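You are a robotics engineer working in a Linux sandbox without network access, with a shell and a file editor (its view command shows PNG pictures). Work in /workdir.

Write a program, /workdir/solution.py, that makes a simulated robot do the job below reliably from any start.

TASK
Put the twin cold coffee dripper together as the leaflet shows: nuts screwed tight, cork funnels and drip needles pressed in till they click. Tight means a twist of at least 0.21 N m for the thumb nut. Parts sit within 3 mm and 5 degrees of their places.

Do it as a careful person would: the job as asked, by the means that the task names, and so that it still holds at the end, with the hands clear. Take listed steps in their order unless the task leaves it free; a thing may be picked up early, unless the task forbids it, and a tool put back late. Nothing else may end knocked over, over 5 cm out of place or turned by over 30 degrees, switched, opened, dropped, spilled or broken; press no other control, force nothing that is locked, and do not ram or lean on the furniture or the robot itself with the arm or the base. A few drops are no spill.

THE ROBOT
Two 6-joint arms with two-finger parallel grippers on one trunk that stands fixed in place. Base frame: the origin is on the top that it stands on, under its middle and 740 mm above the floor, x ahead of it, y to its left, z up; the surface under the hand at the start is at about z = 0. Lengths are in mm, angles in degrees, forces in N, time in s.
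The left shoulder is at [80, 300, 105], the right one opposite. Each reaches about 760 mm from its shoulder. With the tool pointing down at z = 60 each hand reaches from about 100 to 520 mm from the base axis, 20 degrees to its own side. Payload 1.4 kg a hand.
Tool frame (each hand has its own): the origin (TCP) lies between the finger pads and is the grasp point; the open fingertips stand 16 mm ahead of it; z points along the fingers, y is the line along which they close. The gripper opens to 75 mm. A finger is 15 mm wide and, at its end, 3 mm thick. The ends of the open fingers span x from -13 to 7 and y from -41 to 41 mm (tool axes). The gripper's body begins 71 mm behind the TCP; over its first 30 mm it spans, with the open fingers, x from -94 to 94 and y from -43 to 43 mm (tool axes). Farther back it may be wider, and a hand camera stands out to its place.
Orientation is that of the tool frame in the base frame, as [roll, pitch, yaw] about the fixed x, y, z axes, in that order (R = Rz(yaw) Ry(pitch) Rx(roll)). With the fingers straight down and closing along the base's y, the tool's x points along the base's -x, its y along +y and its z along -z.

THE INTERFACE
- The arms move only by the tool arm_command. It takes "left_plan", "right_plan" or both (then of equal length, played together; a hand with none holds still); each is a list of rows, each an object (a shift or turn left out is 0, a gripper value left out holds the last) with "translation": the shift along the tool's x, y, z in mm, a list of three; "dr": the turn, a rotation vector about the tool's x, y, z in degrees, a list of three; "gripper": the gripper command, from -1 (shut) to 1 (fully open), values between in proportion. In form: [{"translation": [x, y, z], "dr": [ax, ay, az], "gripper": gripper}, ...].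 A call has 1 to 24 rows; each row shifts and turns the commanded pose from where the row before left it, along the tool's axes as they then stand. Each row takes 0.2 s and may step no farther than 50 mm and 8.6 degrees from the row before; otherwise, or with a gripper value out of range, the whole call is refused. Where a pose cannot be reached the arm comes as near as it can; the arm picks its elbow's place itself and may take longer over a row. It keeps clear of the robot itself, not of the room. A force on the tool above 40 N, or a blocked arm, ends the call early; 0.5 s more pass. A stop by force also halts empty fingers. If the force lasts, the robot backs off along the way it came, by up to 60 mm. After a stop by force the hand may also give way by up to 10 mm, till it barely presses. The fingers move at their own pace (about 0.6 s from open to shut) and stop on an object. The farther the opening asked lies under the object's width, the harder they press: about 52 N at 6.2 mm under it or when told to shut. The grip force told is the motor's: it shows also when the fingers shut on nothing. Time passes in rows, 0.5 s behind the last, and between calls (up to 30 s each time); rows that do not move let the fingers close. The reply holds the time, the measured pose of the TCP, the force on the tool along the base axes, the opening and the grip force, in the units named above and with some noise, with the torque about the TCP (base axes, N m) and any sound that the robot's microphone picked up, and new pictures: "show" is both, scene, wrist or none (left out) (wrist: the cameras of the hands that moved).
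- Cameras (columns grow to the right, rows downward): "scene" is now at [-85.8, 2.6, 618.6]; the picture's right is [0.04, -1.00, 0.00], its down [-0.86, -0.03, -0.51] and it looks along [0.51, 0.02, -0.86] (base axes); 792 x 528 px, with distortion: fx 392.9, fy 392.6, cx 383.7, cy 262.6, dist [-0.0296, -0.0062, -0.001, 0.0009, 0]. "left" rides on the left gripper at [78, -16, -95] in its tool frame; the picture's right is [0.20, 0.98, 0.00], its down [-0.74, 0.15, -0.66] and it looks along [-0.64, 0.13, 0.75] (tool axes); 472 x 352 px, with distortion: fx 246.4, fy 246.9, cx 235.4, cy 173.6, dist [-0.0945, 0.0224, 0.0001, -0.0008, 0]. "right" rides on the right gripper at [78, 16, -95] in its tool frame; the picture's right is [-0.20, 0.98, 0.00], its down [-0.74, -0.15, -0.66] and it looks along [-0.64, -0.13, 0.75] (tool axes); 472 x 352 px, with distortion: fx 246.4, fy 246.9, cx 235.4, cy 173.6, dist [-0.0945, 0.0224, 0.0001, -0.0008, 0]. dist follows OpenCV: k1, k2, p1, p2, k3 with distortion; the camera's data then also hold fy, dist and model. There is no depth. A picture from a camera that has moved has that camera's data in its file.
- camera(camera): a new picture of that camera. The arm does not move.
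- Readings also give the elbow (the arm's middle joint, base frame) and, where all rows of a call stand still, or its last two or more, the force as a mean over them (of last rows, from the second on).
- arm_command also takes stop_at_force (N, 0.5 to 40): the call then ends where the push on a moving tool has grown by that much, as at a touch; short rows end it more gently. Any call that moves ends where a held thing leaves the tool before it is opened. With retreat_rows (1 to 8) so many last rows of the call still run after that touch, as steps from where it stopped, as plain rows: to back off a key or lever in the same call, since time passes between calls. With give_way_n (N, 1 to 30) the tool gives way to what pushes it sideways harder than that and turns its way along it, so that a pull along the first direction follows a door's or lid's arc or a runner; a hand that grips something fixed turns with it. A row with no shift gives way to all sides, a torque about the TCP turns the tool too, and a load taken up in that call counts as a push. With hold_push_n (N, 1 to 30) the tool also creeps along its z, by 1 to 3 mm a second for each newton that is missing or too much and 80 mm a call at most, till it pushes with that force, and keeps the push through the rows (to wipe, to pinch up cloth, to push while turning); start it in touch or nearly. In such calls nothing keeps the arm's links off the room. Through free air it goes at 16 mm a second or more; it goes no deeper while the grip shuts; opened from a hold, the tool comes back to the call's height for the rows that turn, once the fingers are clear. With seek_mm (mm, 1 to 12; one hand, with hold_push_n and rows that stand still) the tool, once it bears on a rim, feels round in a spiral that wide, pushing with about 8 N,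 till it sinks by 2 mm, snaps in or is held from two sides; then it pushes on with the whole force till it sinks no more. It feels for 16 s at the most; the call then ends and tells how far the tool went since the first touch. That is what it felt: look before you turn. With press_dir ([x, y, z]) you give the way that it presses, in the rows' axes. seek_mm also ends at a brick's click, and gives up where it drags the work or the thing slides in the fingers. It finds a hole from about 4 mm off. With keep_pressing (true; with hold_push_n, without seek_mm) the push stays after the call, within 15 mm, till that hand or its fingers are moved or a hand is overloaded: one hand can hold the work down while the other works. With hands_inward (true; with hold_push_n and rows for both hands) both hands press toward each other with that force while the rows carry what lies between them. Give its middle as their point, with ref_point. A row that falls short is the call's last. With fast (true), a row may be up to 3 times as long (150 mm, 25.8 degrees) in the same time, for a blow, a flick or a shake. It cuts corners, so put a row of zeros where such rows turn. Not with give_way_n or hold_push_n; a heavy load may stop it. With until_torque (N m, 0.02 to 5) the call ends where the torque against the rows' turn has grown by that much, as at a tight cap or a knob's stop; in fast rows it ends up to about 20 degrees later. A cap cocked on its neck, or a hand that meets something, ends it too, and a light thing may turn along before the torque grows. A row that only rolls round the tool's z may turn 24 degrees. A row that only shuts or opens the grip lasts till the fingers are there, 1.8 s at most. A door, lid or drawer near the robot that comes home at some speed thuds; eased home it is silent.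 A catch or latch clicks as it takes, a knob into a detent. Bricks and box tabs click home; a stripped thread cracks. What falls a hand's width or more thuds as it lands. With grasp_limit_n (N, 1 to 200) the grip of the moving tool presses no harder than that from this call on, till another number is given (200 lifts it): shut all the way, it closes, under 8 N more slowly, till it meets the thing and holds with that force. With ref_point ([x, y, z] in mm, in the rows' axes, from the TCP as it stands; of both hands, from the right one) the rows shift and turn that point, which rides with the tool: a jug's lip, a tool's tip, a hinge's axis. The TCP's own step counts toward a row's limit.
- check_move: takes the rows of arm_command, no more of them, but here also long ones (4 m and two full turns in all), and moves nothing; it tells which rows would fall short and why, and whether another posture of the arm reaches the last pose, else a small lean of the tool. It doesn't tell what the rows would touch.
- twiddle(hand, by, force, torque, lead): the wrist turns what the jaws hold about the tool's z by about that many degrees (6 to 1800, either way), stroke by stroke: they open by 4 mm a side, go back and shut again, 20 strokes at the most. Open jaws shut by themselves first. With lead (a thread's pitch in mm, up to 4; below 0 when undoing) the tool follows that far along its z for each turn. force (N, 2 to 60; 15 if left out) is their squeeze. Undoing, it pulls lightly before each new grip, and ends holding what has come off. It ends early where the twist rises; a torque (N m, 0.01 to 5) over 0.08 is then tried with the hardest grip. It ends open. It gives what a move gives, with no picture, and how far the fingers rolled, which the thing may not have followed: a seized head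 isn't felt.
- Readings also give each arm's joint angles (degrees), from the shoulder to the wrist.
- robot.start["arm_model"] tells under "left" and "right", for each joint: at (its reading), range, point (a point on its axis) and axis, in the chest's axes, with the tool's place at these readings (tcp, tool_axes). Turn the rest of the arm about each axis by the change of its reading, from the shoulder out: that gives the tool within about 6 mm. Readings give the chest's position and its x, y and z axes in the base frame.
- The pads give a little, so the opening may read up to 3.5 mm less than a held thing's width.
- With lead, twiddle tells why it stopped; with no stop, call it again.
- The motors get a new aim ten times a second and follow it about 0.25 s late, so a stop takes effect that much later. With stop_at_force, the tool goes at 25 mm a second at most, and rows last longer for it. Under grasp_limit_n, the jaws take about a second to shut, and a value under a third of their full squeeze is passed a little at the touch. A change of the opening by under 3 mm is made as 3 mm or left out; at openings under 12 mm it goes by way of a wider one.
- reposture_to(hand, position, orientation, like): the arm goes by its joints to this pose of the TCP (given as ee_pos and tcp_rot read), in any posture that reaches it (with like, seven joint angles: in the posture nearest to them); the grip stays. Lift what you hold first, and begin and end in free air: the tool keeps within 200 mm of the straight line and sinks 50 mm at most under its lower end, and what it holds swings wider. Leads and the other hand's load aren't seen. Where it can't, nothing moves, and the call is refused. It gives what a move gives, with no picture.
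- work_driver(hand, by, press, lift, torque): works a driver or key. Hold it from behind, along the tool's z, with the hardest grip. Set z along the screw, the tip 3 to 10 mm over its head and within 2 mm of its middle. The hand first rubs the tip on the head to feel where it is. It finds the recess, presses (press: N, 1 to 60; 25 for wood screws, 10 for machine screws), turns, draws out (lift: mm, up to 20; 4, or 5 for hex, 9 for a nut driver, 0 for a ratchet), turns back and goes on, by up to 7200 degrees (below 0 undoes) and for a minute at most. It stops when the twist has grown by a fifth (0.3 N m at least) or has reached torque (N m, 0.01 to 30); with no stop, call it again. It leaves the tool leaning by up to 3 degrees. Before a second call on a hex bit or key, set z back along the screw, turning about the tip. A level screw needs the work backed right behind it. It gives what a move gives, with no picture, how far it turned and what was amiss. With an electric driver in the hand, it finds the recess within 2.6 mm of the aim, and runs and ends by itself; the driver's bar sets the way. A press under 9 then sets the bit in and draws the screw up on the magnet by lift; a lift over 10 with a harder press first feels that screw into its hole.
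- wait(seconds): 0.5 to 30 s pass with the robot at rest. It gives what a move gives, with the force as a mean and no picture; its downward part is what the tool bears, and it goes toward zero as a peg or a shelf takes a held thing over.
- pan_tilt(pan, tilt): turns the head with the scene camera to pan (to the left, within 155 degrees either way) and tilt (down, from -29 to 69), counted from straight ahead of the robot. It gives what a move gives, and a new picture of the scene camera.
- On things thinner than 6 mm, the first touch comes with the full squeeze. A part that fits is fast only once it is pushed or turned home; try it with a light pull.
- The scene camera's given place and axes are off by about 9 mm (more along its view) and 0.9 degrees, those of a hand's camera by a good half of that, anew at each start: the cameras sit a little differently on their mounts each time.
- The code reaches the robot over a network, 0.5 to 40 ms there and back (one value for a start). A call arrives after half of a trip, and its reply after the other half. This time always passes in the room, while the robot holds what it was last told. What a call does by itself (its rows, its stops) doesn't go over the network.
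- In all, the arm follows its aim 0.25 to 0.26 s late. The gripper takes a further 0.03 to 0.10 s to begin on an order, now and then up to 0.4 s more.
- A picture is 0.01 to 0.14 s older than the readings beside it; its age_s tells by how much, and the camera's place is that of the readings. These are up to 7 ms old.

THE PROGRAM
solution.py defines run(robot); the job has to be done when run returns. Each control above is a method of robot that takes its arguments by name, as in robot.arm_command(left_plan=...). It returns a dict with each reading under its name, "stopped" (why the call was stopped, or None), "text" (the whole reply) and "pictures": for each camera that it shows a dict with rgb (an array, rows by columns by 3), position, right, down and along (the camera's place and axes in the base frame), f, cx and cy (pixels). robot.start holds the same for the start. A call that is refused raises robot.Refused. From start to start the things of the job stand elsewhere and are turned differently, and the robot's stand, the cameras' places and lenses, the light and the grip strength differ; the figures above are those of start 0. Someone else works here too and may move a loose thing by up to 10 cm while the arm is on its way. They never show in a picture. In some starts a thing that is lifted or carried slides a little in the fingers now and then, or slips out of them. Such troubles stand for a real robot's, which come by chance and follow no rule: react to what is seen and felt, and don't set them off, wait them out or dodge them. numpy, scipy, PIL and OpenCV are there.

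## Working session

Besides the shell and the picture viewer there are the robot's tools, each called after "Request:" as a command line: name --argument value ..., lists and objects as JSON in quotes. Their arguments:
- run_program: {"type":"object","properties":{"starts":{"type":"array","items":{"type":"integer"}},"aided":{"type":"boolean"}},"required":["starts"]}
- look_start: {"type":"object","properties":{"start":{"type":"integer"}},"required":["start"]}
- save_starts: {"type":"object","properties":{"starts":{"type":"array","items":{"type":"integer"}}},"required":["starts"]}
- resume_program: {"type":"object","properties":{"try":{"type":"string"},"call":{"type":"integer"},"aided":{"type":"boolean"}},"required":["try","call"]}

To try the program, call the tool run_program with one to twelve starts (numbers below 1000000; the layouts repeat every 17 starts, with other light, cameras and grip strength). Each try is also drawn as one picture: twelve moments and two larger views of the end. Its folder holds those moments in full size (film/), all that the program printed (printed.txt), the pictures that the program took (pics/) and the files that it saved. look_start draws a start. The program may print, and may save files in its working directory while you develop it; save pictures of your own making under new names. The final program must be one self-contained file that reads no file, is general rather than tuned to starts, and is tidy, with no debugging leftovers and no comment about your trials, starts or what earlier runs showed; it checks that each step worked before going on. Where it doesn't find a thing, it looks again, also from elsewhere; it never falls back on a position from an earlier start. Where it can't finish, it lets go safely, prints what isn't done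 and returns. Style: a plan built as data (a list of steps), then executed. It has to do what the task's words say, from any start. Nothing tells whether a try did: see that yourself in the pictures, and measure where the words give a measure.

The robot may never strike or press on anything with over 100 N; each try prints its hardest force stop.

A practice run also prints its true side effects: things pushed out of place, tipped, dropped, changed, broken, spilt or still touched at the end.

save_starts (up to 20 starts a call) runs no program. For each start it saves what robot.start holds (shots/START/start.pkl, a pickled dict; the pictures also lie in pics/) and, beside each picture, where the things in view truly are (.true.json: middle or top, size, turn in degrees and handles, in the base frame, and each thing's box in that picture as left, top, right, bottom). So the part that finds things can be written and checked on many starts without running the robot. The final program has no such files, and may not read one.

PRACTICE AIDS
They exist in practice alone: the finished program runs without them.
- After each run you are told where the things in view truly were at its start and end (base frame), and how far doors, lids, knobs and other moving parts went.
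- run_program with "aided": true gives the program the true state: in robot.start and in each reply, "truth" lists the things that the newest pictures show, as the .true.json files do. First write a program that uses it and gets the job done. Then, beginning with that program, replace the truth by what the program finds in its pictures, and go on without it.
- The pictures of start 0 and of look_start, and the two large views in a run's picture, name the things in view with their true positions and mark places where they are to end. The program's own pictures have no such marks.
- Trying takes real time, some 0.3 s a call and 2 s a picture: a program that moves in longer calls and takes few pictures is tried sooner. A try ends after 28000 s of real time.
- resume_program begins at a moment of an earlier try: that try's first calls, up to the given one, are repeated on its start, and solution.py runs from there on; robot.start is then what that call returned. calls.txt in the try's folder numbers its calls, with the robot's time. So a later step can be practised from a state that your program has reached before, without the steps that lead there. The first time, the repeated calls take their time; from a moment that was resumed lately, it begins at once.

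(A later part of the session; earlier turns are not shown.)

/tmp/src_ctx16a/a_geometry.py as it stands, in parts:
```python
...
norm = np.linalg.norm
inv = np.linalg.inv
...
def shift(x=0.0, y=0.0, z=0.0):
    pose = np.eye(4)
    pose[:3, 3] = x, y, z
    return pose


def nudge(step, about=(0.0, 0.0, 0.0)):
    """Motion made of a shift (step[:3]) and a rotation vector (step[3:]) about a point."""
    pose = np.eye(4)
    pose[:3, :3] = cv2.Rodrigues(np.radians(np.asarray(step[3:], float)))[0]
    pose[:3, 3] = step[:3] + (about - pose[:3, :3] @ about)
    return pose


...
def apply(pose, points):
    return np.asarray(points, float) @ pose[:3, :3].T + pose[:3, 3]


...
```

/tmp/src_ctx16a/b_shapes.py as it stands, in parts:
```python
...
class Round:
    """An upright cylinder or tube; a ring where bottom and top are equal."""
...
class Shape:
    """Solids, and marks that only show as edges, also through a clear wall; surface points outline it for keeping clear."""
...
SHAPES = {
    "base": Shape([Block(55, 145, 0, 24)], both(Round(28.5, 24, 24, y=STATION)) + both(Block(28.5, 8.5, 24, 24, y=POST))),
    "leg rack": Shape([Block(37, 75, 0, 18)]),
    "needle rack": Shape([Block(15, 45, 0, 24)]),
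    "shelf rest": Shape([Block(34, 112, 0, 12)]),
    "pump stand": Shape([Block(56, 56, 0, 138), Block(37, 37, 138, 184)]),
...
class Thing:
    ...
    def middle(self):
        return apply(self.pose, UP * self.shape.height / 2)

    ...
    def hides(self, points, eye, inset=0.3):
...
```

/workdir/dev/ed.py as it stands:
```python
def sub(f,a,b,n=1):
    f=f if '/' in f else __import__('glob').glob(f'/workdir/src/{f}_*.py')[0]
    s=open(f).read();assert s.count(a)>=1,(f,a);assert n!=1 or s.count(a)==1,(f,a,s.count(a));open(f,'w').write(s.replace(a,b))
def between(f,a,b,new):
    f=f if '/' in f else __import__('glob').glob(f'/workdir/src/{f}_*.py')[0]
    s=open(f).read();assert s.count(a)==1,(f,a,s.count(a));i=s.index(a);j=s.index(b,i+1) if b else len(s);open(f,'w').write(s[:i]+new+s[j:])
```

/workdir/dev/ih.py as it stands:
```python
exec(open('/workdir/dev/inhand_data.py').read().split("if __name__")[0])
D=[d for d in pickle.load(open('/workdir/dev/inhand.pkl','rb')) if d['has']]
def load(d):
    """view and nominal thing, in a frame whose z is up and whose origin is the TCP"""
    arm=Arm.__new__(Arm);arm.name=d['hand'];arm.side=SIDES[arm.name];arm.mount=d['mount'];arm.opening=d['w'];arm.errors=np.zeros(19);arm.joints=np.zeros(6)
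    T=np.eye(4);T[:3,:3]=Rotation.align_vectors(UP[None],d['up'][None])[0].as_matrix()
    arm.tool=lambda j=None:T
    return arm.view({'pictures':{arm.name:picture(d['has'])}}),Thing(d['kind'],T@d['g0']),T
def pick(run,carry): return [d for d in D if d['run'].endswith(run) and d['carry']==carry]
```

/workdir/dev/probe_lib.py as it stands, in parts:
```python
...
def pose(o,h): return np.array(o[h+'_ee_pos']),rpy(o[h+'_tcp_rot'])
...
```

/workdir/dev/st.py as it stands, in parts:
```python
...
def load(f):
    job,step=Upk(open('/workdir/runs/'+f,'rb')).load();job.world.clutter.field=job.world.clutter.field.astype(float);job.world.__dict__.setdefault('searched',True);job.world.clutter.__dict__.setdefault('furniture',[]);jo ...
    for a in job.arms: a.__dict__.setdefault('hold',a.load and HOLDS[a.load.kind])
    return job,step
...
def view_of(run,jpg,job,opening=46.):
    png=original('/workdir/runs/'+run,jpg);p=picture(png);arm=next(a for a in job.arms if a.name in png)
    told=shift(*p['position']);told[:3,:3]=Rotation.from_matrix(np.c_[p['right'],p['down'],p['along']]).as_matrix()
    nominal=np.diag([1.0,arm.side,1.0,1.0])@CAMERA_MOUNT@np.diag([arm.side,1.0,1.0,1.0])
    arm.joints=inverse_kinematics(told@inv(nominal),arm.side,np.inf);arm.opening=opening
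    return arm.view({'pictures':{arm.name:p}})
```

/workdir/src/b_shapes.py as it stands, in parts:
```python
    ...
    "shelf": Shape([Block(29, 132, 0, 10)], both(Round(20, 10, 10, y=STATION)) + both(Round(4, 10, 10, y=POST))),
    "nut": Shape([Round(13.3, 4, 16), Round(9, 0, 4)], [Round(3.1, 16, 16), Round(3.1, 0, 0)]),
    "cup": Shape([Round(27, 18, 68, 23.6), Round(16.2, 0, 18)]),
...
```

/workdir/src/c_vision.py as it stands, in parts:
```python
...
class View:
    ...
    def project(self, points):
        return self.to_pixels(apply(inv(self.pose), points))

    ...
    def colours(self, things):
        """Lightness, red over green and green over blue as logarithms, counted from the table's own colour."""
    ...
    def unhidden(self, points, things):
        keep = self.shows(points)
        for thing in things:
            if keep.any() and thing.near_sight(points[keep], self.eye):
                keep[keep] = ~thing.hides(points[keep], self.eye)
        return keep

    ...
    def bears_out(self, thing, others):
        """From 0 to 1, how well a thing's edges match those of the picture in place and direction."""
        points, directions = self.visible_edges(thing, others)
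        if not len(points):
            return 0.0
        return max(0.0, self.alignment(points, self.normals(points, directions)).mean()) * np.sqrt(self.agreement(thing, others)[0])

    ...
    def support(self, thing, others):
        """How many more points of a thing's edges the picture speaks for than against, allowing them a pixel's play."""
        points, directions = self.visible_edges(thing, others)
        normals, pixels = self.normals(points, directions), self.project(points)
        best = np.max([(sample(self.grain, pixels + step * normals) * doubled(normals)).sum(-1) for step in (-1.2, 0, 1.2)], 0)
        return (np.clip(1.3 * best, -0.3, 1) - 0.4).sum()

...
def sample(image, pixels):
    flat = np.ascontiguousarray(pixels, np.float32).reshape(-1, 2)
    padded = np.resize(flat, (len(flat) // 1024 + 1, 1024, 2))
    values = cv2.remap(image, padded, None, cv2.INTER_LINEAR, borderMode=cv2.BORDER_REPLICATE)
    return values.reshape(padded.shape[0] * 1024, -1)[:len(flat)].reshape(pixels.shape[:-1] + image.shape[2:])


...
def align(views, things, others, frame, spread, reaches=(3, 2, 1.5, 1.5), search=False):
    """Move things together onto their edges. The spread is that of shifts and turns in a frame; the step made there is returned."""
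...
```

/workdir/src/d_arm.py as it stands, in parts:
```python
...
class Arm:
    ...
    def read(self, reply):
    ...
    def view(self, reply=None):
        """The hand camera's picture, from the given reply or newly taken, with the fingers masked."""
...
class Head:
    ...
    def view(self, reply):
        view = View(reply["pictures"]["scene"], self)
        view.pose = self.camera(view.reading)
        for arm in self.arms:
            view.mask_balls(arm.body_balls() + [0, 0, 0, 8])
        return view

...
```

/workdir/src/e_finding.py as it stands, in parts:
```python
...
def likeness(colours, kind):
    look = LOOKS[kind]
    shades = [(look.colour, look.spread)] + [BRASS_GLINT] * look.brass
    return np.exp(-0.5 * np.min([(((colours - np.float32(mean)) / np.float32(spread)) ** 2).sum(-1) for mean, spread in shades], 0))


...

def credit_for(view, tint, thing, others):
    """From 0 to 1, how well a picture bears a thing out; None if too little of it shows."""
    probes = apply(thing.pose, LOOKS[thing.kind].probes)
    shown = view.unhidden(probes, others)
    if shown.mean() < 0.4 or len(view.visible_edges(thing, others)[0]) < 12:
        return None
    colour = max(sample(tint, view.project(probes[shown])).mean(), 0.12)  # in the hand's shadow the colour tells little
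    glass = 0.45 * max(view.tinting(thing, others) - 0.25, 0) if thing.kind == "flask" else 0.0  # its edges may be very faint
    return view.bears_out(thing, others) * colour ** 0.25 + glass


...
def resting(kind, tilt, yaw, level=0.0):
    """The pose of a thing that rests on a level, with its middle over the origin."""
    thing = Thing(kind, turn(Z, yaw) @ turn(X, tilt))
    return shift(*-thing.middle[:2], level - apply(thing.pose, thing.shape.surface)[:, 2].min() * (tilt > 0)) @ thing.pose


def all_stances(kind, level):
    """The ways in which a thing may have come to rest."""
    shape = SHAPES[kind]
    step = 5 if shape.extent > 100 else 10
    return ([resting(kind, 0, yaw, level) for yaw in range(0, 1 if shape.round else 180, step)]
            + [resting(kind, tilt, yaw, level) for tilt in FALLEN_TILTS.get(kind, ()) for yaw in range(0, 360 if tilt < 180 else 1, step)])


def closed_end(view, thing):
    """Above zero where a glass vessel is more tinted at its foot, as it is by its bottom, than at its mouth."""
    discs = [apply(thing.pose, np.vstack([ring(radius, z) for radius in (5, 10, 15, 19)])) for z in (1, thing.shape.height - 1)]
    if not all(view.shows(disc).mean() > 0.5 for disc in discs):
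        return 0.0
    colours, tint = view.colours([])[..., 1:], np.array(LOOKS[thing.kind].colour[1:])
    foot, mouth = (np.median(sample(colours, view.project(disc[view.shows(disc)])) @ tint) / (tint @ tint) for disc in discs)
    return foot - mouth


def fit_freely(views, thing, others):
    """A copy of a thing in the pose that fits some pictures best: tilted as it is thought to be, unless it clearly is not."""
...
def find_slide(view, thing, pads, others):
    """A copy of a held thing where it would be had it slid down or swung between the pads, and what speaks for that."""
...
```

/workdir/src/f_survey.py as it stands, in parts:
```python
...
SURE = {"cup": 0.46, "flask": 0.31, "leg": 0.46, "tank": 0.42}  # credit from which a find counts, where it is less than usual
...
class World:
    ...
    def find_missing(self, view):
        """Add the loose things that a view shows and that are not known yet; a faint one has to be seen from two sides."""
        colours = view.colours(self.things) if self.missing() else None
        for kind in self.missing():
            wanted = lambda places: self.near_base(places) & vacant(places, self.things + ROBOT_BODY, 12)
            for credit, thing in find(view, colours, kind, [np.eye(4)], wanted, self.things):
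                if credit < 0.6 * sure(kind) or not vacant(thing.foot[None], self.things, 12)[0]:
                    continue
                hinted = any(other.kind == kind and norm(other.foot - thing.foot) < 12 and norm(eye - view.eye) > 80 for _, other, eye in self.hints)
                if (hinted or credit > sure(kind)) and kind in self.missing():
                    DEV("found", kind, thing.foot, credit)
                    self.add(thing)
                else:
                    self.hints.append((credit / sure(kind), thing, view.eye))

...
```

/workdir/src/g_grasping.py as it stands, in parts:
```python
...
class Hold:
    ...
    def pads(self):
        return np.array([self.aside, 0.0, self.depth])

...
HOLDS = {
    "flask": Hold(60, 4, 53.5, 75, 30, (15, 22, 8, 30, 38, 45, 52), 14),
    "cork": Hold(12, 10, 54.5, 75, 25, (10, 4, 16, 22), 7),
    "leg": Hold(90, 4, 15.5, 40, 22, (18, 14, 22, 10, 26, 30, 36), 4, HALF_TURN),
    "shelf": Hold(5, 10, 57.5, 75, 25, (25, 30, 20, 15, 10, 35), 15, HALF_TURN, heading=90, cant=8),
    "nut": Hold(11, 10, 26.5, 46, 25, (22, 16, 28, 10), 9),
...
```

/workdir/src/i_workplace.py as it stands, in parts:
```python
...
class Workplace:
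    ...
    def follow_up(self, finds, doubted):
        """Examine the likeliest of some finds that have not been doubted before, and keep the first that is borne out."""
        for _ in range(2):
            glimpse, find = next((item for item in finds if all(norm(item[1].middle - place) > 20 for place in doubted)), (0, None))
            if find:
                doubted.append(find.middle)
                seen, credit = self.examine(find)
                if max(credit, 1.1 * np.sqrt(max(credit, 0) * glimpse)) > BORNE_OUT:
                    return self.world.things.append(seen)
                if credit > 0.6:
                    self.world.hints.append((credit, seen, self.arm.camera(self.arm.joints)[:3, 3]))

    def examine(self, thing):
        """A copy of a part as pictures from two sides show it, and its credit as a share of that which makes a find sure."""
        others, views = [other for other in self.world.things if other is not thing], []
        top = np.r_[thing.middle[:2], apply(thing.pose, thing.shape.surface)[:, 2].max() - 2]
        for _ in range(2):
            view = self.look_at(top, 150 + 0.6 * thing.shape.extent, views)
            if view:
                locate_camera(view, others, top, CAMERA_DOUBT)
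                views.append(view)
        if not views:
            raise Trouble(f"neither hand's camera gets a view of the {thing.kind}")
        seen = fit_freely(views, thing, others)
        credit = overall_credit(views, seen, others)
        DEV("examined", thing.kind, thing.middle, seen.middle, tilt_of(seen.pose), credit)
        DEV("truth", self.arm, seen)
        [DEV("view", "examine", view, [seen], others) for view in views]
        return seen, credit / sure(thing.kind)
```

View /tmp/m.png

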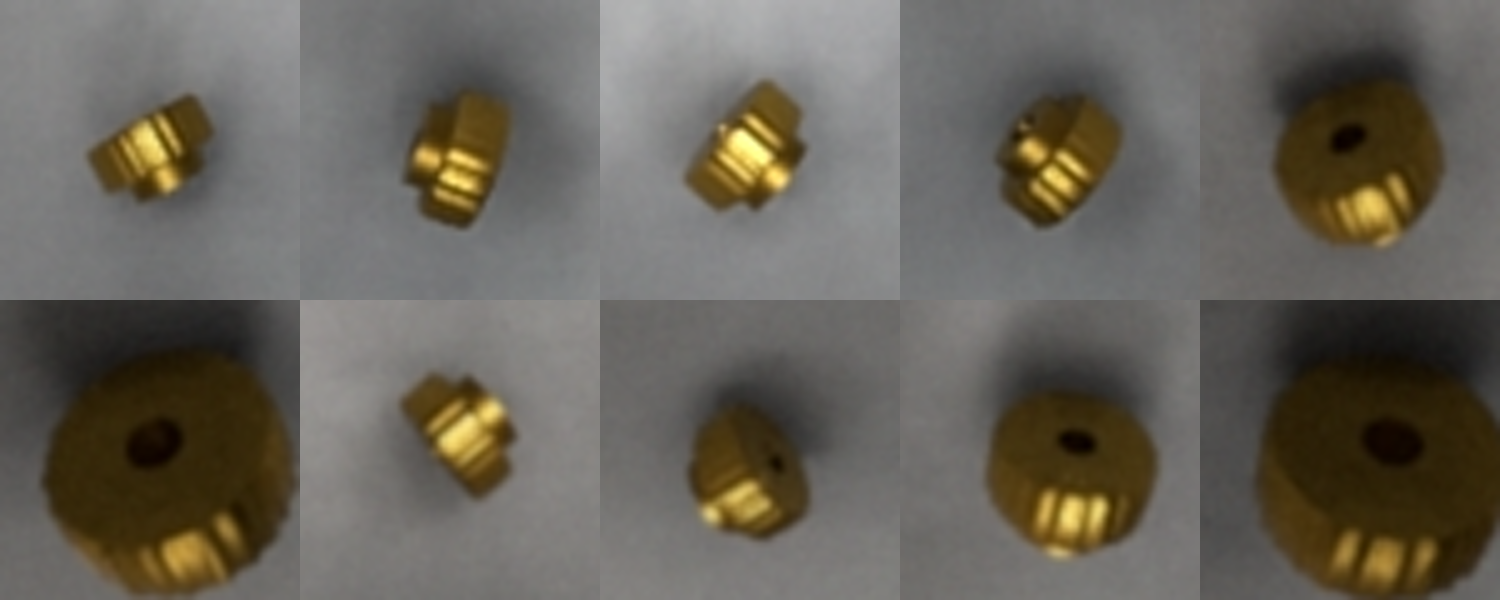

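```bash
cd /workdir && export OMP_NUM_THREADS=1 OPENBLAS_NUM_THREADS=1 && cat > /tmp/z.py <<'E'
exec(open('/workdir/dev/st.py').read())
run='063_start74'
job,step=load(run+'/state_254.pkl')
V=[view_of(run,j+'.jpg',job,75.) for j in ['v007_search','v009_examine','v014_examine','v015_examine','v017_approach','v018_look','v019_search','v021_examine','v028_approach','v029_look']]
def fit(shape,v):
    best=None
    for yaw in (0,180):
        t=Thing('nut',shift(143,78,0)@resting('nut',90,yaw+179),shape)
        align([v],[t],[],shift(*t.middle),[4,4,4,1,1,3],(4,3,2,1.5),search=True)
        s=v.support(t,[]),v.bears_out(t,[])
        if best is None or s>best[0]: best=s,yaw,t
    return best
for R,z,r in [(13.3,4,9),(13.3,6,7),(13.3,6,8),(13.3,6,9),(13.3,5,8),(13.3,7,8),(13.6,6,8),(13,6,8),(13.3,6,7.5)]:
    sh=Shape([Round(R,z,16),Round(r,0,z)],[Round(3.1,16,16),Round(3.1,0,0)])
    f=[fit(sh,v) for v in V]
    print(R,z,r,[round(x[0][0]) for x in f],np.round([x[0][1] for x in f],2),[x[1] for x in f])
E
python3 /tmp/z.py; sed -n 25,62p src/g_grasping.py
```

```text
13.3 4 9 [26, 17, 24, 14, 38, 52, 24, 26, 37, 56] [0.38 0.27 0.27 0.25 0.78 0.43 0.43 0.54 0.77 0.42] [0, 0, 0, 0, 180, 0, 180, 180, 180, 0]
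13.3 6 7 [27, 14, 23, 23, 35, 50, 21, 25, 35, 50] [0.43 0.26 0.39 0.34 0.73 0.77 0.43 0.49 0.75 0.76] [0, 0, 0, 180, 180, 180, 180, 180, 180, 180]
13.3 6 8 [27, 30, 28, 22, 37, 50, 22, 26, 36, 50] [0.44 0.48 0.43 0.3  0.76 0.77 0.44 0.53 0.76 0.76] [0, 180, 180, 180, 180, 180, 180, 180, 180, 180]
13.3 6 9 [27, 15, 28, 21, 38, 53, 23, 26, 37, 56] [0.45 0.25 0.4  0.32 0.78 0.78 0.46 0.53 0.73 0.77] [0, 0, 180, 180, 180, 180, 180, 180, 180, 180]
13.3 5 8 [28, 15, 26, 20, 36, 52, 23, 26, 36, 53] [0.48 0.24 0.39 0.21 0.77 0.81 0.47 0.53 0.78 0.44] [0, 0, 180, 180, 180, 180, 180, 180, 180, 0]
13.3 7 8 [23, 25, 19, 20, 37, 51, 22, 25, 38, 53] [0.32 0.36 0.32 0.25 0.71 0.7  0.38 0.49 0.73 0.73] [0, 180, 0, 180, 180, 180, 180, 180, 180, 180]
13.6 6 8 [26, 22, 23, 22, 37, 51, 21, 27, 37, 50] [0.43 0.4  0.35 0.3  0.76 0.44 0.42 0.52 0.78 0.75] [0, 180, 0, 180, 180, 0, 180, 180, 180, 180]
13 6 8 [29, 22, 27, 22, 37, 50, 24, 27, 36, 52] [0.45 0.38 0.41 0.31 0.77 0.81 0.46 0.54 0.75 0.78] [0, 180, 180, 180, 180, 180, 180, 180, 180, 180]
13.3 6 7.5 [28, 26, 27, 24, 36, 50, 21, 26, 35, 50] [0.44 0.41 0.37 0.25 0.76 0.77 0.41 0.5  0.76 0.76] [0, 180, 180, 180, 180, 180, 180, 180, 180, 180]
    @property
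    def pads(self):
        return np.array([self.aside, 0.0, self.depth])

    def grasp(self, lean):
        """The tool's pose in the part's frame."""
        return tool_pose((0, 0, self.height), self.heading, lean) @ shift(*-self.pads)


HOLDS = {
    "flask": Hold(60, 4, 53.5, 75, 30, (15, 22, 8, 30, 38, 45, 52), 14),
    "cork": Hold(12, 10, 54.5, 75, 25, (10, 4, 16, 22), 7),
    "leg": Hold(90, 4, 15.5, 40, 22, (18, 14, 22, 10, 26, 30, 36), 4, HALF_TURN),
    "shelf": Hold(5, 10, 57.5, 75, 25, (25, 30, 20, 15, 10, 35), 15, HALF_TURN, heading=90, cant=8),
    "nut": Hold(11, 10, 26.5, 46, 25, (22, 16, 28, 10), 9),
    "cup": Hold(56, 4, 53.5, 75, 30, (28, 22, 35, 16, 42, 50), 8),
    "filter": Hold(54, 9, 11, 34, 25, (35, 28, 42, 22, 50, 56), 5),
    "tank": Hold(62, 4, 55.5, 75, 25, (35, 42, 28, 50, 56), 22),
    "needle": Hold(81, 9, 11, 34, 30, (50, 46, 54, 58, 62, 66), 7),
    "lid": Hold(13, 10, 54.5, 75, 25, (42, 39, 45, 36), 8),
    "lying leg": Hold(75, 11, 55, 75, 22, (), turns=HALF_TURN, heading=90),
    "inverted flask": Hold(14, 4, 53.5, 75, 30, ()),
    "inverted cork": Hold(9, 12, 54.5, 75, 25, ()),
    "inverted nut": Hold(6.5, 12, 26.5, 46, 25, ()),
    "inverted cup": Hold(28, 4, 53.5, 75, 30, ()),
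    "inverted tank": Hold(30, 4, 55.5, 75, 25, ()),
    "inverted lid": Hold(9, 12, 54.5, 75, 25, ()),
    "cork's top": Hold(20, 16.5, 26, 26, 18, (10, 4, 16, 22, 28), aside=4.5),  # the fingertips stand on it
}


def hold_for(kind, pose):
    stance = "" if tilt_of(pose) < 30 else "lying " if tilt_of(pose) < 150 else "inverted "
    return HOLDS.get(stance + kind, HOLDS[kind])


def staging_leans(source, target):
    """Leans for moving a part to a handier place, which share out between both ends by how much it is tilted there."""
```

```bash
cd /workdir && sed -n 135,180p src/b_shapes.py; sed -n 1,24p src/g_grasping.py; sed -n 62,166p src/g_grasping.py
```

```text
    def upright(self):
        return tilt_of(self.pose) < 30

    @property
    def directed(self):
        """Whether it shows how the thing is turned on the table."""
        return not (self.shape.round and self.upright)

    def close_up(self, pose=None):
        """A copy, in another pose if one is given, with the edges that show from nearby."""
        return Thing(self.kind, self.pose if pose is None else pose, CLOSE_UP_SHAPES.get(self.kind))

    def edges(self, eye, spacing):
        """Points on the edges that show from the eye, and the directions of the edges there."""
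        local_eye = apply(inv(self.pose), eye)
        marks = [line for mark in self.shape.marks for line in mark.lines(local_eye, spacing)]
        lines = np.vstack(marks + [line for solid in self.shape.solids for line in solid.lines(local_eye, spacing)])
        points, directions = apply(self.pose, lines[:, :3]), lines[:, 3:] @ self.pose[:3, :3].T
        shown = ~self.hides(points, eye)
        shown[:sum(map(len, marks))] |= self.shape.clear
        return points[shown], directions[shown]

    def near_sight(self, points, eye):
        """A quick test of whether the thing could stand between the eye and any of the points."""
        way = points - eye
        share = np.clip(way @ (self.foot - eye) / (way * way).sum(1), 0, 1)
        return norm(eye + way * share[:, None] - self.foot, axis=1).min() < self.shape.extent

    def hides(self, points, eye, inset=0.3):
        start = apply(inv(self.pose), points)
        way = apply(inv(self.pose), eye) - start
        way[np.abs(way) < 1e-9] = 1e-9
        hidden = np.zeros(len(points), bool)
        for solid in self.shape.solids:
            a, b = (solid.bottom + inset - start[:, 2]) / way[:, 2], (solid.top - inset - start[:, 2]) / way[:, 2]
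            enter, leave = solid.crossing(start, way, inset)
            hidden |= np.maximum(np.maximum(np.minimum(a, b), enter), 0) < np.minimum(np.minimum(np.maximum(a, b), leave), 1)
        return hidden

    def near(self, points, reach):
        return np.abs(points - self.foot).max(-1) < self.shape.extent + reach

    def distance(self, points):
        local = apply(inv(self.pose), points)
        height = local[..., 2]
        return np.min([corner_distance(s.side_distance(local), np.maximum(s.bottom - height, height - s.top)) for s in self.shape.solids], 0)


# ---------------------------------------------------------------------------
# Choosing the arm, and the way it holds a part
# ---------------------------------------------------------------------------
ANY_TURN = tuple(range(-180, 180, 10))
HALF_TURN = (0, 180)


@dataclass(frozen=True)
class Hold:
    """How the fingers take a kind of part."""
    height: float  # of the pads on the part
    depth: float  # of that place beyond the TCP
    width: float
    opening: float  # before and after the grip
    lift: float  # how far the part comes straight up from where it lay
    leans: tuple  # of the fingers against the part's axis, the best first
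    proof: float = np.inf  # how much of a picture has to speak for it before the part counts as slid
    turns: tuple = ANY_TURN  # about its axis, that leave the part the same
    heading: float = 0.0
    cant: float = 0.0  # by how much the part may hang askew above its place
    aside: float = -1.5  # of the pads' place along the tool's x

    """Leans for moving a part to a handier place, which share out between both ends by how much it is tilted there."""
    middle = round((tilt_of(source) + tilt_of(target)) / 2)
    flatter = np.array([10, 0, 5, 15, 20, -5, -10, 30, 38, 46, 54]) * (1 if middle < 110 else -1)
    return tuple(dict.fromkeys(sign * lean for lean in middle + flatter for sign in (1, -1)))


def raised(pose, height):
    return shift(z=height) @ pose


@dataclass(frozen=True, eq=False)
class Berth:
    """A pose at which a part is taken or left, and what surrounds it there."""
    kind: str
    hold: Hold
    pose: np.ndarray
    lift: float  # how far the way up from there is straight
    obstacles: list
    clutter: Clutter
    close: list = ()  # things that the fingers are meant to come close to, the part itself first
    mates: list = None  # things that the part may touch as it is put there; None where it is only taken
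    force: float = 0.0  # with which it is pressed home
    choices: dict = field(default_factory=dict, init=False)  # by arm and lean

    def way_up(self, arm, grasps):
        """Postures that lead up from here: straight up by the lift, then back along the fingers to a height for travelling."""
        hold = self.hold
        heights = np.linspace(0, self.lift, int(self.lift / 9) + 2)
        straight = [arm.eased(raised(self.pose @ grasps, height), hold.cant * (height > 0), hold.pads) for height in heights]
        hanging = max(((hold.height * UP - SHAPES[self.kind].surface) @ self.pose[Z, :3]).max(), 30 * (tilt_of(self.pose) > LYING))
        end = np.full(grasps.shape[:-2] + (6,), np.nan)
        for extra in (0, 10, -10, 20, -20, 30):
            high = arm.leaning_out(straight[-1], extra, hold.pads)
            back = np.maximum(TRAVEL_ROOM[LOAD_HEIGHT] + hanging - high[..., 2, 3], 25) / np.maximum(-high[..., 2, 2], 0.5)
            high[..., :3, 3] -= back[..., None] * high[..., :3, 2]
            joints = arm.joints_for(high)
            end = np.where((np.isnan(end[..., 0]) & (arm.margin(joints) > 3))[..., None], joints, end)
        postures = arm.joints_for(np.array(straight))
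        return np.stack([*postures, *np.linspace(postures[-1], end, SLANT_STEPS + 1)[1:]], -2)

    def merits(self, arm, grasps):
        """How good each of some grasps, which differ by a turn about the part's axis, is; far below zero where it will not do."""
        ways = self.way_up(arm, grasps)
        pressing = ways[:, 0] + self.force * arm.give(ways[:, 0], self.hold.pads)
        margin = np.minimum(arm.margin(ways).min(1), joint_margin(pressing))
        uneven = np.abs((self.pose @ grasps)[:, Z, Y])  # one finger is lower than the other
        merits, usable = np.full(len(ways), -999.0), (margin > 2) & (uneven < 0.55)
        if usable.any():
            cargo = None if self.mates is None else apply(inv(grasps[0]), SHAPES[self.kind].surface)
            samples = ways[usable][:, [0, -SLANT_STEPS - 1, -4, -1]]
            clearance = Clearance(arm, self.obstacles, self.clutter, self.hold.opening, cargo, self.close, self.mates or ())
            things, body, room, height, _ = clearance(samples).min(1).T
            gap = np.minimum(things, height + CLOSE_BONUS)
            awkward = np.abs(samples[:, 0, 4:]) @ [0.04, 0.03] + 25 * uneven[usable]
            for posture in arm.shunned:
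                awkward += 0.25 * np.maximum(80 - travel(ways[usable], posture).min(1), 0)
            if self.force:
                awkward += 14 * np.maximum(arm.softness(samples[:, 0], self.hold.pads) - 4.5, 0)
            merits[usable] = (np.minimum(margin[usable], 8) + np.minimum(gap, 14) + 0.5 * np.minimum(body - 20, 0) + 2 * np.minimum(body - 1, 0)
                              + 0.3 * np.minimum(room, 25) + 0.8 * np.minimum(room, 0) - awkward - 500 * ((gap < 4) | (body < -10) | (room < -50)))
        return merits

    def best(self, arm, grasp):
        """The best way for an arm to turn a grasp about the part's axis: its merit, and the turned grasp."""
        grasps = turn(Z, np.array(self.hold.turns, float)) @ grasp
        merits = self.merits(arm, grasps)
        return merits.max(), grasps[merits.argmax()]

    def choice(self, arm, lean):
        if (arm, lean) not in self.choices:
            self.choices[arm, lean] = self.best(arm, self.hold.grasp(lean))
        return self.choices[arm, lean]

    def as_source(self):
        return replace(self, hold=hold_for(self.kind, self.pose), mates=None)


@dataclass(frozen=True)
class Carry:
    """One way to take a part so that it can be brought to another berth."""
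    merit: float
    source: Berth = None
    target: Berth = None
    arm: Arm = None
    grasp: np.ndarray = None


SLANT_STEPS = 5
FULL_MERIT, NO_MERIT = 29.5, -100.0  # of a berth that leaves nothing to be desired, and of one that will not do
GOOD_MERIT, DETOUR = 10.0, 15.0  # the merit of a carry that needs no stop on the way, and what such a stop costs
MOST_TURN = 115.0  # by which one carry can right a part


def best_carry(sources, target, arms, staging=False):
    """The best way to bring one of the parts to the target, preferring the first arm; it has no arm where there is none."""
    leans = staging_leans(sources[0].pose, target.pose) if staging else target.hold.leans
    options = sorted(((0.4 if staging else 1.4) * number + 3 * rank, rank, lean) for rank in range(len(arms)) for number, lean in enumerate(leans))
    best = Carry(NO_MERIT)
    for cost, rank, lean in options:
        for source in sources if 2 * FULL_MERIT - cost > best.merit + 2 else ():
            merit, grasp = source.choice(arms[rank], lean)
            if merit + FULL_MERIT - cost > best.merit + 2:
                merit += target.choice(arms[rank], lean)[0] - cost
                best = max(best, Carry(merit, source, target, arms[rank], grasp), key=lambda carry: carry.merit)
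    return best
```

```bash
cd /workdir && cp -r src /tmp/src_ctx17a && cat > /tmp/e.py <<'E'
exec(open('/workdir/dev/ed.py').read())
sub('b','"nut": Shape([Round(13.3, 4, 16), Round(9, 0, 4)]','"nut": Shape([Round(13.2, 6, 16), Round(8, 0, 6)]')
sub('e','''def credit_for(view, tint, thing, others):''','''def overlap(view, tint, thing, others):
    """From 0 to 1, how well a nut's outline matches the patch of brass that shows there. Its edges tell little while it lies."""
    grid = thing.middle + np.mgrid[-24:25:1.2, -24:25:1.2].reshape(2, -1).T @ view.pose[:3, :2].T
    grid = grid[view.unhidden(grid, others)]
    brass, inside = sample(tint, view.project(grid)) > 0.04, thing.hides(2 * grid - view.eye, view.eye, 0)
    if brass.any() and inside.any():
        grid -= np.clip(grid[brass].mean(0) - grid[inside].mean(0), -5, 5)
        inside = thing.hides(2 * grid - view.eye, view.eye, 0)
    return (brass & inside).sum() / max((brass | inside).sum(), 150)


def credit_for(view, tint, thing, others):''')
sub('e','''    return view.bears_out(thing, others) * colour ** 0.25 + glass
''','''    outline = overlap(view, tint, thing, others) ** 3 if thing.kind == "nut" and abs(thing.pose[Z, Z]) < 0.5 else 0.0
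    return max(view.bears_out(thing, others) * colour ** 0.25 + glass, outline)
''')
E
python3 /tmp/e.py; cat dev/lib.py | head -20; cat dev/take_lib.py | head -30
export OMP_NUM_THREADS=1 OPENBLAS_NUM_THREADS=1; cat > /tmp/z.py <<'E'
exec(open('/workdir/dev/st.py').read())
run='063_start74'
job,step=load(run+'/state_254.pkl')
N=['v007_search','v009_examine','v014_examine','v015_examine','v017_approach','v018_look','v019_search','v021_examine','v028_approach','v029_look']
V=[view_of(run,j+'.jpg',job,75.) for j in N]
def table(v,mid):
    tint=likeness(v.colours([]),'nut');t0=time.time()
    o=[overlap(v,tint,Thing('nut',shift(*mid,0)@s),[]) for s in all_stances('nut',0)]
    return np.array(o)
for n,v in zip(N,V):
    o=table(v,(143,78));print(n,'up %.2f inv %.2f'%(o[0],o[-1]),'lying',o[1:-1].argmax()*10,'%.2f'%o[1:-1].max(),'true %.2f opp %.2f'%(o[1],o[19]))
for n in ['v001_approach','v002_approach','v003_look']:
    v=view_of(run,n+'.jpg',job,75.);o=table(v,(69,-116));print(n,'up %.2f inv %.2f'%(o[0],o[-1]),'lying',o[1:-1].argmax()*10,'%.2f'%o[1:-1].max())
E
python3 /tmp/z.py
```

```text
import glob,pickle,sys,time,json,os
def DEV(*a): pass
for _f in sorted(glob.glob('/workdir/src/[a-y]_*.py')): exec(compile(open(_f).read(),_f,'exec'))
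np.set_printoptions(precision=2,suppress=True,linewidth=200)
NAMES={'coffee flask':'flask','cork funnel':'cork','dripper leg':'leg','dripper shelf':'shelf','thumb nut':'nut','grounds cup':'cup','mesh filter':'filter','water tank':'tank','drip needle':'needle','tank lid':'lid'}
class Fake:
    def __init__(s,start): s.start=start
def draw(view,things,others=None,S=2,col=(0,255,0),img=None):
    if img is None: img=cv2.resize(view.rgb,None,fx=S,fy=S,interpolation=cv2.INTER_CUBIC)
    for t in things:
        P,_=view.visible_edges(t,things if others is None else others)
        for u in view.project(P): cv2.circle(img,tuple(np.round(((u+.5)*S-.5)*8).astype(int)),7,col,-1,cv2.LINE_AA,3)
    return img
def save(f,img): cv2.imwrite(f,np.ascontiguousarray(img[...,::-1]))
def grid(ims,cols):
    h=max(i.shape[0] for i in ims);w=max(i.shape[1] for i in ims);M=np.zeros((h*((len(ims)+cols-1)//cols),w*cols,3),np.uint8)
    for k,i in enumerate(ims): M[k//cols*h:k//cols*h+i.shape[0],k%cols*w:k%cols*w+i.shape[1]]=i
    return M
exec(open('/workdir/dev/take_data.py').read().split("if __name__")[0])
D=pickle.load(open('/workdir/dev/takes.pkl','rb'))
def setup(d):
    job,step=load(d['state']);arm=[a for a in job.arms if a.name==d['hand']][0];arm.load=None
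    views=[make_view(p,arm,HOLDS[d['kind']].opening-0.2) for p in d['pics']]
    w=job.world;c=[t for t in w.things if t.kind==d['kind']]
    true=np.r_[d['true'][:2]+d['off'],d['true'][2]]
    c=[t for t in c if t not in w.fitted.values()]
    th=min(c,key=lambda t:norm(t.foot-d['prior'])) if c else None
    if th is None: th=Thing(d['kind'],np.eye(4));w.things.append(th)
    th.pose=shift(*d['prior']-th.foot)@th.pose
    return job,arm,views,th,true
def crop(view,p,S=4,h=(60,75)):
    u=view.project(p).round().astype(int);im=cv2.copyMakeBorder(view.rgb,200,200,200,200,0)
    return cv2.resize(im[u[1]+200-h[1]:u[1]+200+h[1],u[0]+200-h[0]:u[0]+200+h[0]],None,fx=S,fy=S,interpolation=cv2.INTER_CUBIC)
v007_search up 0.33 inv 0.33 lying 180 0.33 true 0.27 opp 0.33
v009_examine up 0.64 inv 0.66 lying 0 0.89 true 0.89 opp 0.75
v014_examine up 0.32 inv 0.30 lying 20 0.34 true 0.31 opp 0.31
v015_examine up 0.70 inv 0.71 lying 0 0.87 true 0.87 opp 0.78
v017_approach up 0.86 inv 0.81 lying 0 0.91 true 0.91 opp 0.89
v018_look up 0.78 inv 0.67 lying 0 0.82 true 0.82 opp 0.81
v019_search up 0.35 inv 0.35 lying 0 0.38 true 0.38 opp 0.34
v021_examine up 0.60 inv 0.57 lying 210 0.52 true 0.49 opp 0.51
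v028_approach up 0.61 inv 0.58 lying 0 0.76 true 0.76 opp 0.73
v029_look up 0.74 inv 0.60 lying 0 0.78 true 0.78 opp 0.72
v001_approach up 0.89 inv 0.91 lying 210 0.90
v002_approach up 0.29 inv 0.28 lying 330 0.23
v003_look up 0.42 inv 0.39 lying 140 0.32
```

```bash
cd /workdir && cat > /tmp/e.py <<'E'
exec(open('/workdir/dev/ed.py').read())
sub('e','def overlap(view, tint, thing, others):','def overlap(view, thing, others):')
sub('e','''    brass, inside = sample(tint, view.project(grid)) > 0.04, thing.hides(2 * grid - view.eye, view.eye, 0)
''','''    red, green, blue = sample(np.float32(view.rgb), view.project(grid)).T + 6
    brass, inside = (green > 1.35 * blue) & (red > green), thing.hides(2 * grid - view.eye, view.eye, 0)
''')
sub('e','overlap(view, tint, thing, others) ** 3','overlap(view, thing, others) ** 3')
E
python3 /tmp/e.py; sed -i 's/overlap(v,tint,/overlap(v,/' /tmp/z.py; export OMP_NUM_THREADS=1 OPENBLAS_NUM_THREADS=1; python3 /tmp/z.py
```

```text
v007_search up 0.65 inv 0.68 lying 0 0.90 true 0.90 opp 0.71
v009_examine up 0.69 inv 0.71 lying 0 0.91 true 0.91 opp 0.78
v014_examine up 0.66 inv 0.69 lying 0 0.92 true 0.92 opp 0.75
v015_examine up 0.76 inv 0.77 lying 0 0.93 true 0.93 opp 0.83
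v017_approach up 0.94 inv 0.86 lying 0 0.97 true 0.97 opp 0.93
v018_look up 0.89 inv 0.80 lying 0 0.96 true 0.96 opp 0.93
v019_search up 0.67 inv 0.69 lying 0 0.91 true 0.91 opp 0.73
v021_examine up 0.84 inv 0.77 lying 0 0.95 true 0.95 opp 0.86
v028_approach up 0.92 inv 0.80 lying 0 0.97 true 0.97 opp 0.94
v029_look up 0.91 inv 0.76 lying 0 0.97 true 0.97 opp 0.94
v001_approach up 0.96 inv 0.96 lying 230 0.94
v002_approach up 0.36 inv 0.37 lying 270 0.43
v003_look up 0.82 inv 0.75 lying 230 0.58
```

```bash
cd /workdir && cat > /tmp/e.py <<'E'
exec(open('/workdir/dev/ed.py').read())
sub('e','grid[inside].mean(0), -5, 5)','grid[inside].mean(0), -7, 7)')
sub('e','''def closed_end(view, thing):''','''def stance_by_outline(views, nut, others):
    """A copy of a fallen nut that rests as its outline in some pictures tells."""
    level = apply(nut.pose, nut.shape.surface)[:, 2].min()
    trials = [Thing("nut", shift(*nut.middle[:2]) @ stance) for stance in all_stances("nut", level)]
    return max([nut] + trials, key=lambda trial: np.mean([overlap(view, trial, others) for view in views]) + 0.015 * trial.upright)


def closed_end(view, thing):''')
sub('i','''        seen = fit_freely(views, thing, others)
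''','''        fallen_nut = thing.kind == "nut" and thing not in self.world.things
        seen = fit_freely(views, stance_by_outline(views, thing, others) if fallen_nut else thing, others)
''')
sub('i','''                seen, credit = self.examine(find)
                if max(credit''','''                try:
                    seen, credit = self.examine(find)
                except Trouble:
                    continue
                if max(credit''')
sub('f','''                hinted = any(other.kind == kind and norm(other.foot - thing.foot) < 12 and norm(eye - view.eye) > 80 for _, other, eye in self.hints)
                if (hinted or credit''','''                hinted = any(other.kind == kind and norm(other.foot - thing.foot) < 12 and norm(eye - view.eye) > 80 for _, other, eye in self.hints)
                hinted &= kind in SURE or kind not in self.lost_kinds  # or else it may be faint because it has tipped over
                if (hinted or credit''')
E
python3 /tmp/e.py; cat dev/flip_eval.py; cat dev/flip_data.py | head -30; cat dev/take_eval.py; ls -la dev/*.pkl | grep -v "surv\|hints"; cat dev/ih5.py
```

```text
exec(open('/workdir/dev/st.py').read())
import collections
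D=pickle.load(open('/workdir/dev/flip.pkl','rb'));R=collections.defaultdict(list)
for run,state,kind,pics,foot,tilt in D:
    if kind not in sys.argv[1:]: continue
    job,_=load(run+'/'+state)
    try: views=[view_of(run,j,job,HOLDS[kind].opening) for j in pics]
    except Exception as e: continue
    others=[t for t in job.world.things if norm(t.foot[:2]-foot[:2])>15 and not(t.kind==kind and t not in job.world.fitted.values())]
    r=[]
    for pose in (shift(*foot),shift(*foot)@shift(z=SHAPES[kind].height)@turn(X,180)):
        t=Thing(kind,pose).close_up();vs=[v.suited_to(kind) for v in views]
        align(vs,[t],others,shift(*t.middle),[3,3,1.2,0,0,0],(4,3,2,1.5),search=True)
        r.append((sum(v.support(t,others) for v in vs),np.mean([v.bears_out(t,others) for v in vs]),sum(closed_end(v,t) for v in vs) if t.shape.clear else 0))
    R[kind].append((round(r[1][0]-r[0][0]),round(r[0][0]),round(r[0][1],2),round(r[1][1],2),round(r[0][2],2),run,pics[1],tilt))
for k,v in R.items():
    v.sort();print(k,len(v),'median',v[len(v)//2][:5])
    for x in v[-8:]: print('   ',*x)
exec(open('/workdir/dev/st.py').read())
out=[]
for run in sorted(sum([glob.glob(f'/workdir/runs/{p}*') for p in sys.argv[1:]],[])):
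    run=run.split('/')[-1];L=open(f'/workdir/runs/{run}/log.txt').read().splitlines();state=None
    for i,l in enumerate(L):
        if l.startswith('STEP'): state=l.split()[-5]
        if l.startswith('take') and l.split()[1] in('nut','cork','lid','flask','cup','tank'):
            kind=l.split()[1];seg=[]
            for x in L[i+1:i+30]:
                if x.startswith(('take','settle','TROUBLE')): break
                seg.append(x)
            pics=[x.split()[1] for x in seg if x.startswith('   pic')];pp=[x for x in seg if x.startswith('pinpoint')]
            if len(pics)!=2 or not pp: continue
            rv=nums([x for x in seg if x.startswith('review '+kind)][-1]) if any(x.startswith('review '+kind) for x in seg) else None
            if rv is None or abs(rv[2])>3: continue
            tr=[x for x in seg if 'truth' in x];tilt=None
            if tr and norm(nums(tr[0])[-4:-2])<30: tilt=nums(tr[0])[5]
            out.append((run,state,kind,pics,rv[:3]+rv[3:6],tilt))
pickle.dump(out,open('/workdir/dev/flip.pkl','wb'));print(len(out))
exec(open('/workdir/dev/take_lib.py').read())
import copy as _c
CACHE={}
def prepared(kind):
    if kind not in CACHE: CACHE[kind]=[(d,*setup(d)) for d in D if d['kind']==kind and d['tilt']==0 and d['true'][2]<13]
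    return CACHE[kind]
def pipeline(w,views,th):
    for v in views:
        w.review(v,[th])
        if th not in w.things: w.things.append(th);return None
    return pinpoint(views,th,w.things)
def evaluate(kind,f=pipeline,verbose=False,label=''):
    E=[]
    for d,job,arm,views,th,true in prepared(kind):
        p0=th.pose;th.shape=SHAPES[kind];pose=f(job.world,views,th);th.pose=p0
        if pose is None: print('  lost',d['state']);continue
        s=(true-views[1].eye)[:2];s/=norm(s);R=np.array([s,[-s[1],s[0]]]);e=pose[:3,3]-true;e=np.r_[R@e[:2],e[2]];E.append(e)
        d['est']=pose;d['e']=e
        if verbose and (verbose>1 or norm(e)>3.5): print('  ',d['state'],d['lean'],'prior',np.r_[R@(d['prior']-true)[:2]],'now',e,'logged',np.r_[R@(d['err'][:2]-d['off']),d['err'][2]])
    E=np.array(E);print(f'{kind:7s}{label} n={len(E)} mean',E.mean(0),'sd',E.std(0),'med',np.median(E,0),'n>3',(abs(E[:,0]-np.median(E[:,0]))>3).sum());return E
if __name__=='__main__':
    for k in sys.argv[1:]: evaluate(k,verbose=True);CACHE.clear()
-rw-r--r-- 1 agent agent   364185 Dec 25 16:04 dev/body.pkl
-rw-r--r-- 1 agent agent      713 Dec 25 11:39 dev/cal0.pkl
-rw-r--r-- 1 agent agent      777 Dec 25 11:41 dev/cal0b.pkl
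-rw-r--r-- 1 agent agent      811 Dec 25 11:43 dev/cal0c.pkl
-rw-r--r-- 1 agent agent    42423 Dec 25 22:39 dev/flip.pkl
-rw-r--r-- 1 agent agent 20093557 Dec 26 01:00 dev/glass.pkl
-rw-r--r-- 1 agent agent   194518 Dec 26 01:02 dev/glass_c0.pkl
-rw-r--r-- 1 agent agent   199950 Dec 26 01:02 dev/glass_c1.pkl
-rw-r--r-- 1 agent agent  7874497 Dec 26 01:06 dev/glass_f.pkl
-rw-r--r-- 1 agent agent     1482 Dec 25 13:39 dev/headcal.pkl
-rw-r--r-- 1 agent agent   282967 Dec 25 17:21 dev/inhand.pkl
-rw-r--r-- 1 agent agent 33889738 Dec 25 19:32 dev/overview_poses.pkl
-rw-r--r-- 1 agent agent   176024 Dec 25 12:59 dev/selfhit.pkl
-rw-r--r-- 1 agent agent   163675 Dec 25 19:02 dev/takes.pkl
-rw-r--r-- 1 agent agent    56002 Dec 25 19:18 dev/verify.pkl
exec(open('/workdir/dev/ih.py').read())
REAL={('043_start13',5),('043_start15',6),('043_start10',14),('043_start10',15),('043_start16',2),('043_start10',9),('043_start9',6),('043_start11',6),('043_start5',2),('039_start7',20)}
out=[];t0=time.time();part=int(sys.argv[1]);rng=np.random.default_rng(part)
for i,d in enumerate(D):
    if d['k']>2 or i%2!=part: continue
    v,t,T=load(d);real=(d['run'].split('/')[-1],d['carry']) in REAL;hold=HOLDS[t.kind];pads=T@shift(*hold.pads)
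    frame=pads.copy();y=frame[:3,1];z=t.pose[:3,2];frame[:3,:3]=Rotation.from_matrix(np.c_[np.cross(y,z),y,z]).as_matrix()
    def off(x): return difference(inv(frame)@x.pose,inv(frame)@t.pose,apply(inv(frame),t.foot))
    s,g=find_slide(v,t,pads,[]);out.append((i,real,None,g,off(s)))
    if not real:
        reach=min(25,t.shape.height-hold.height+3);sl=np.array([0,0,-rng.uniform(0,reach),0,np.clip(rng.normal(0,6),-12,12),0])
        t2=Thing(t.kind,frame@inv(nudge(sl))@inv(frame)@t.pose);s,g=find_slide(v,t2,pads,[]);out.append((i,real,(sl,off(t2)),g,off(s)))
pickle.dump(out,open(f'/tmp/ih5_{part}.pkl','wb'));print(time.time()-t0,len(out))
```

```bash
cd /workdir && export OMP_NUM_THREADS=1 OPENBLAS_NUM_THREADS=1; cat > /tmp/n1.py <<'E'
exec(open('/workdir/dev/ih.py').read())
REAL={('043_start13',5),('043_start15',6),('043_start10',14),('043_start10',15),('043_start16',2),('043_start10',9),('043_start9',6),('043_start11',6),('043_start5',2),('039_start7',20)}
for R,z,r in [(13.3,4,9),(13.2,6,8)]:
  SHAPES['nut']=Shape([Round(R,z,16),Round(r,0,z)],[Round(3.1,16,16),Round(3.1,0,0)]);rng=np.random.default_rng(0);A=[];B=[];C=[]
  for i,d in enumerate(D):
    if d['k']>2 or d['kind']!='nut': continue
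    try: v,t,T=load(d)
    except Exception: continue
    real=(d['run'].split('/')[-1],d['carry']) in REAL;hold=HOLDS[t.kind];pads=T@shift(*hold.pads)
    frame=pads.copy();y=frame[:3,1];z=t.pose[:3,2];frame[:3,:3]=Rotation.from_matrix(np.c_[np.cross(y,z),y,z]).as_matrix()
    s,g=find_slide(v,t,pads,[]);(C if real else A).append(g)
    if not real:
        reach=min(25,t.shape.height-hold.height+3);sl=np.array([0,0,-rng.uniform(4,reach),0,np.clip(rng.normal(0,6),-12,12),0])
        t2=Thing(t.kind,frame@inv(nudge(sl))@inv(frame)@t.pose);s,g=find_slide(v,t2,pads,[]);B.append(g)
  print(R,r,len(A),'false top',np.sort(A)[-8:],'synthetic pct',np.percentile(B,[5,10,25,50,75]),'share>9',np.mean(np.array(B)>9),'real',np.array(C))
E
(python3 /tmp/n1.py > /tmp/n1.txt 2>&1 &) ; python3 dev/flip_data.py 05 06; python3 dev/flip_eval.py nut; cat /tmp/n1.txt
```

```text
nut 52 median (-17, 79, np.float64(0.95), np.float64(0.46), 0)
    -6 82 0.68 0.24 0 052_start27 v072_look.jpg None
    -5 84 0.82 0.3 0 054_start56 v083_look.jpg None
    -4 80 0.89 0.44 0 052_start27 v081_look.jpg 0.0
    42 78 0.47 0.5 0 054_start51 v091_look.jpg None
    42 80 0.63 0.62 0 054_start51 v130_look.jpg None
    42 80 0.66 0.63 0 054_start51 v125_look.jpg None
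    42 81 0.62 0.61 0 054_start51 v097_look.jpg None
    45 81 0.61 0.62 0 054_start51 v137_look.jpg None
13.3 9 72 false top [0.   0.12 1.37 1.39 1.46 3.22 4.53 4.63] synthetic pct [ 1.24  6.57 13.79 18.95 25.28] share>9 0.875 real [0.   0.08 0.  ]
13.2 8 72 false top [0.   0.   0.   0.   0.   1.22 3.24 6.15] synthetic pct [ 2.11  9.59 17.83 22.7  29.02] share>9 0.9027777777777778 real [0. 0. 0.]Traceback (most recent call last):
  File "/workdir/dev/flip_data.py", line 4, in <module>
    run=run.split('/')[-1];L=open(f'/workdir/runs/{run}/log.txt').read().splitlines();state=None
                             ~~~~^^^^^^^^^^^^^^^^^^^^^^^^^^^^^^^^
FileNotFoundError: [Errno 2] No such file or directory: '/workdir/runs/050_start0/log.txt'
```

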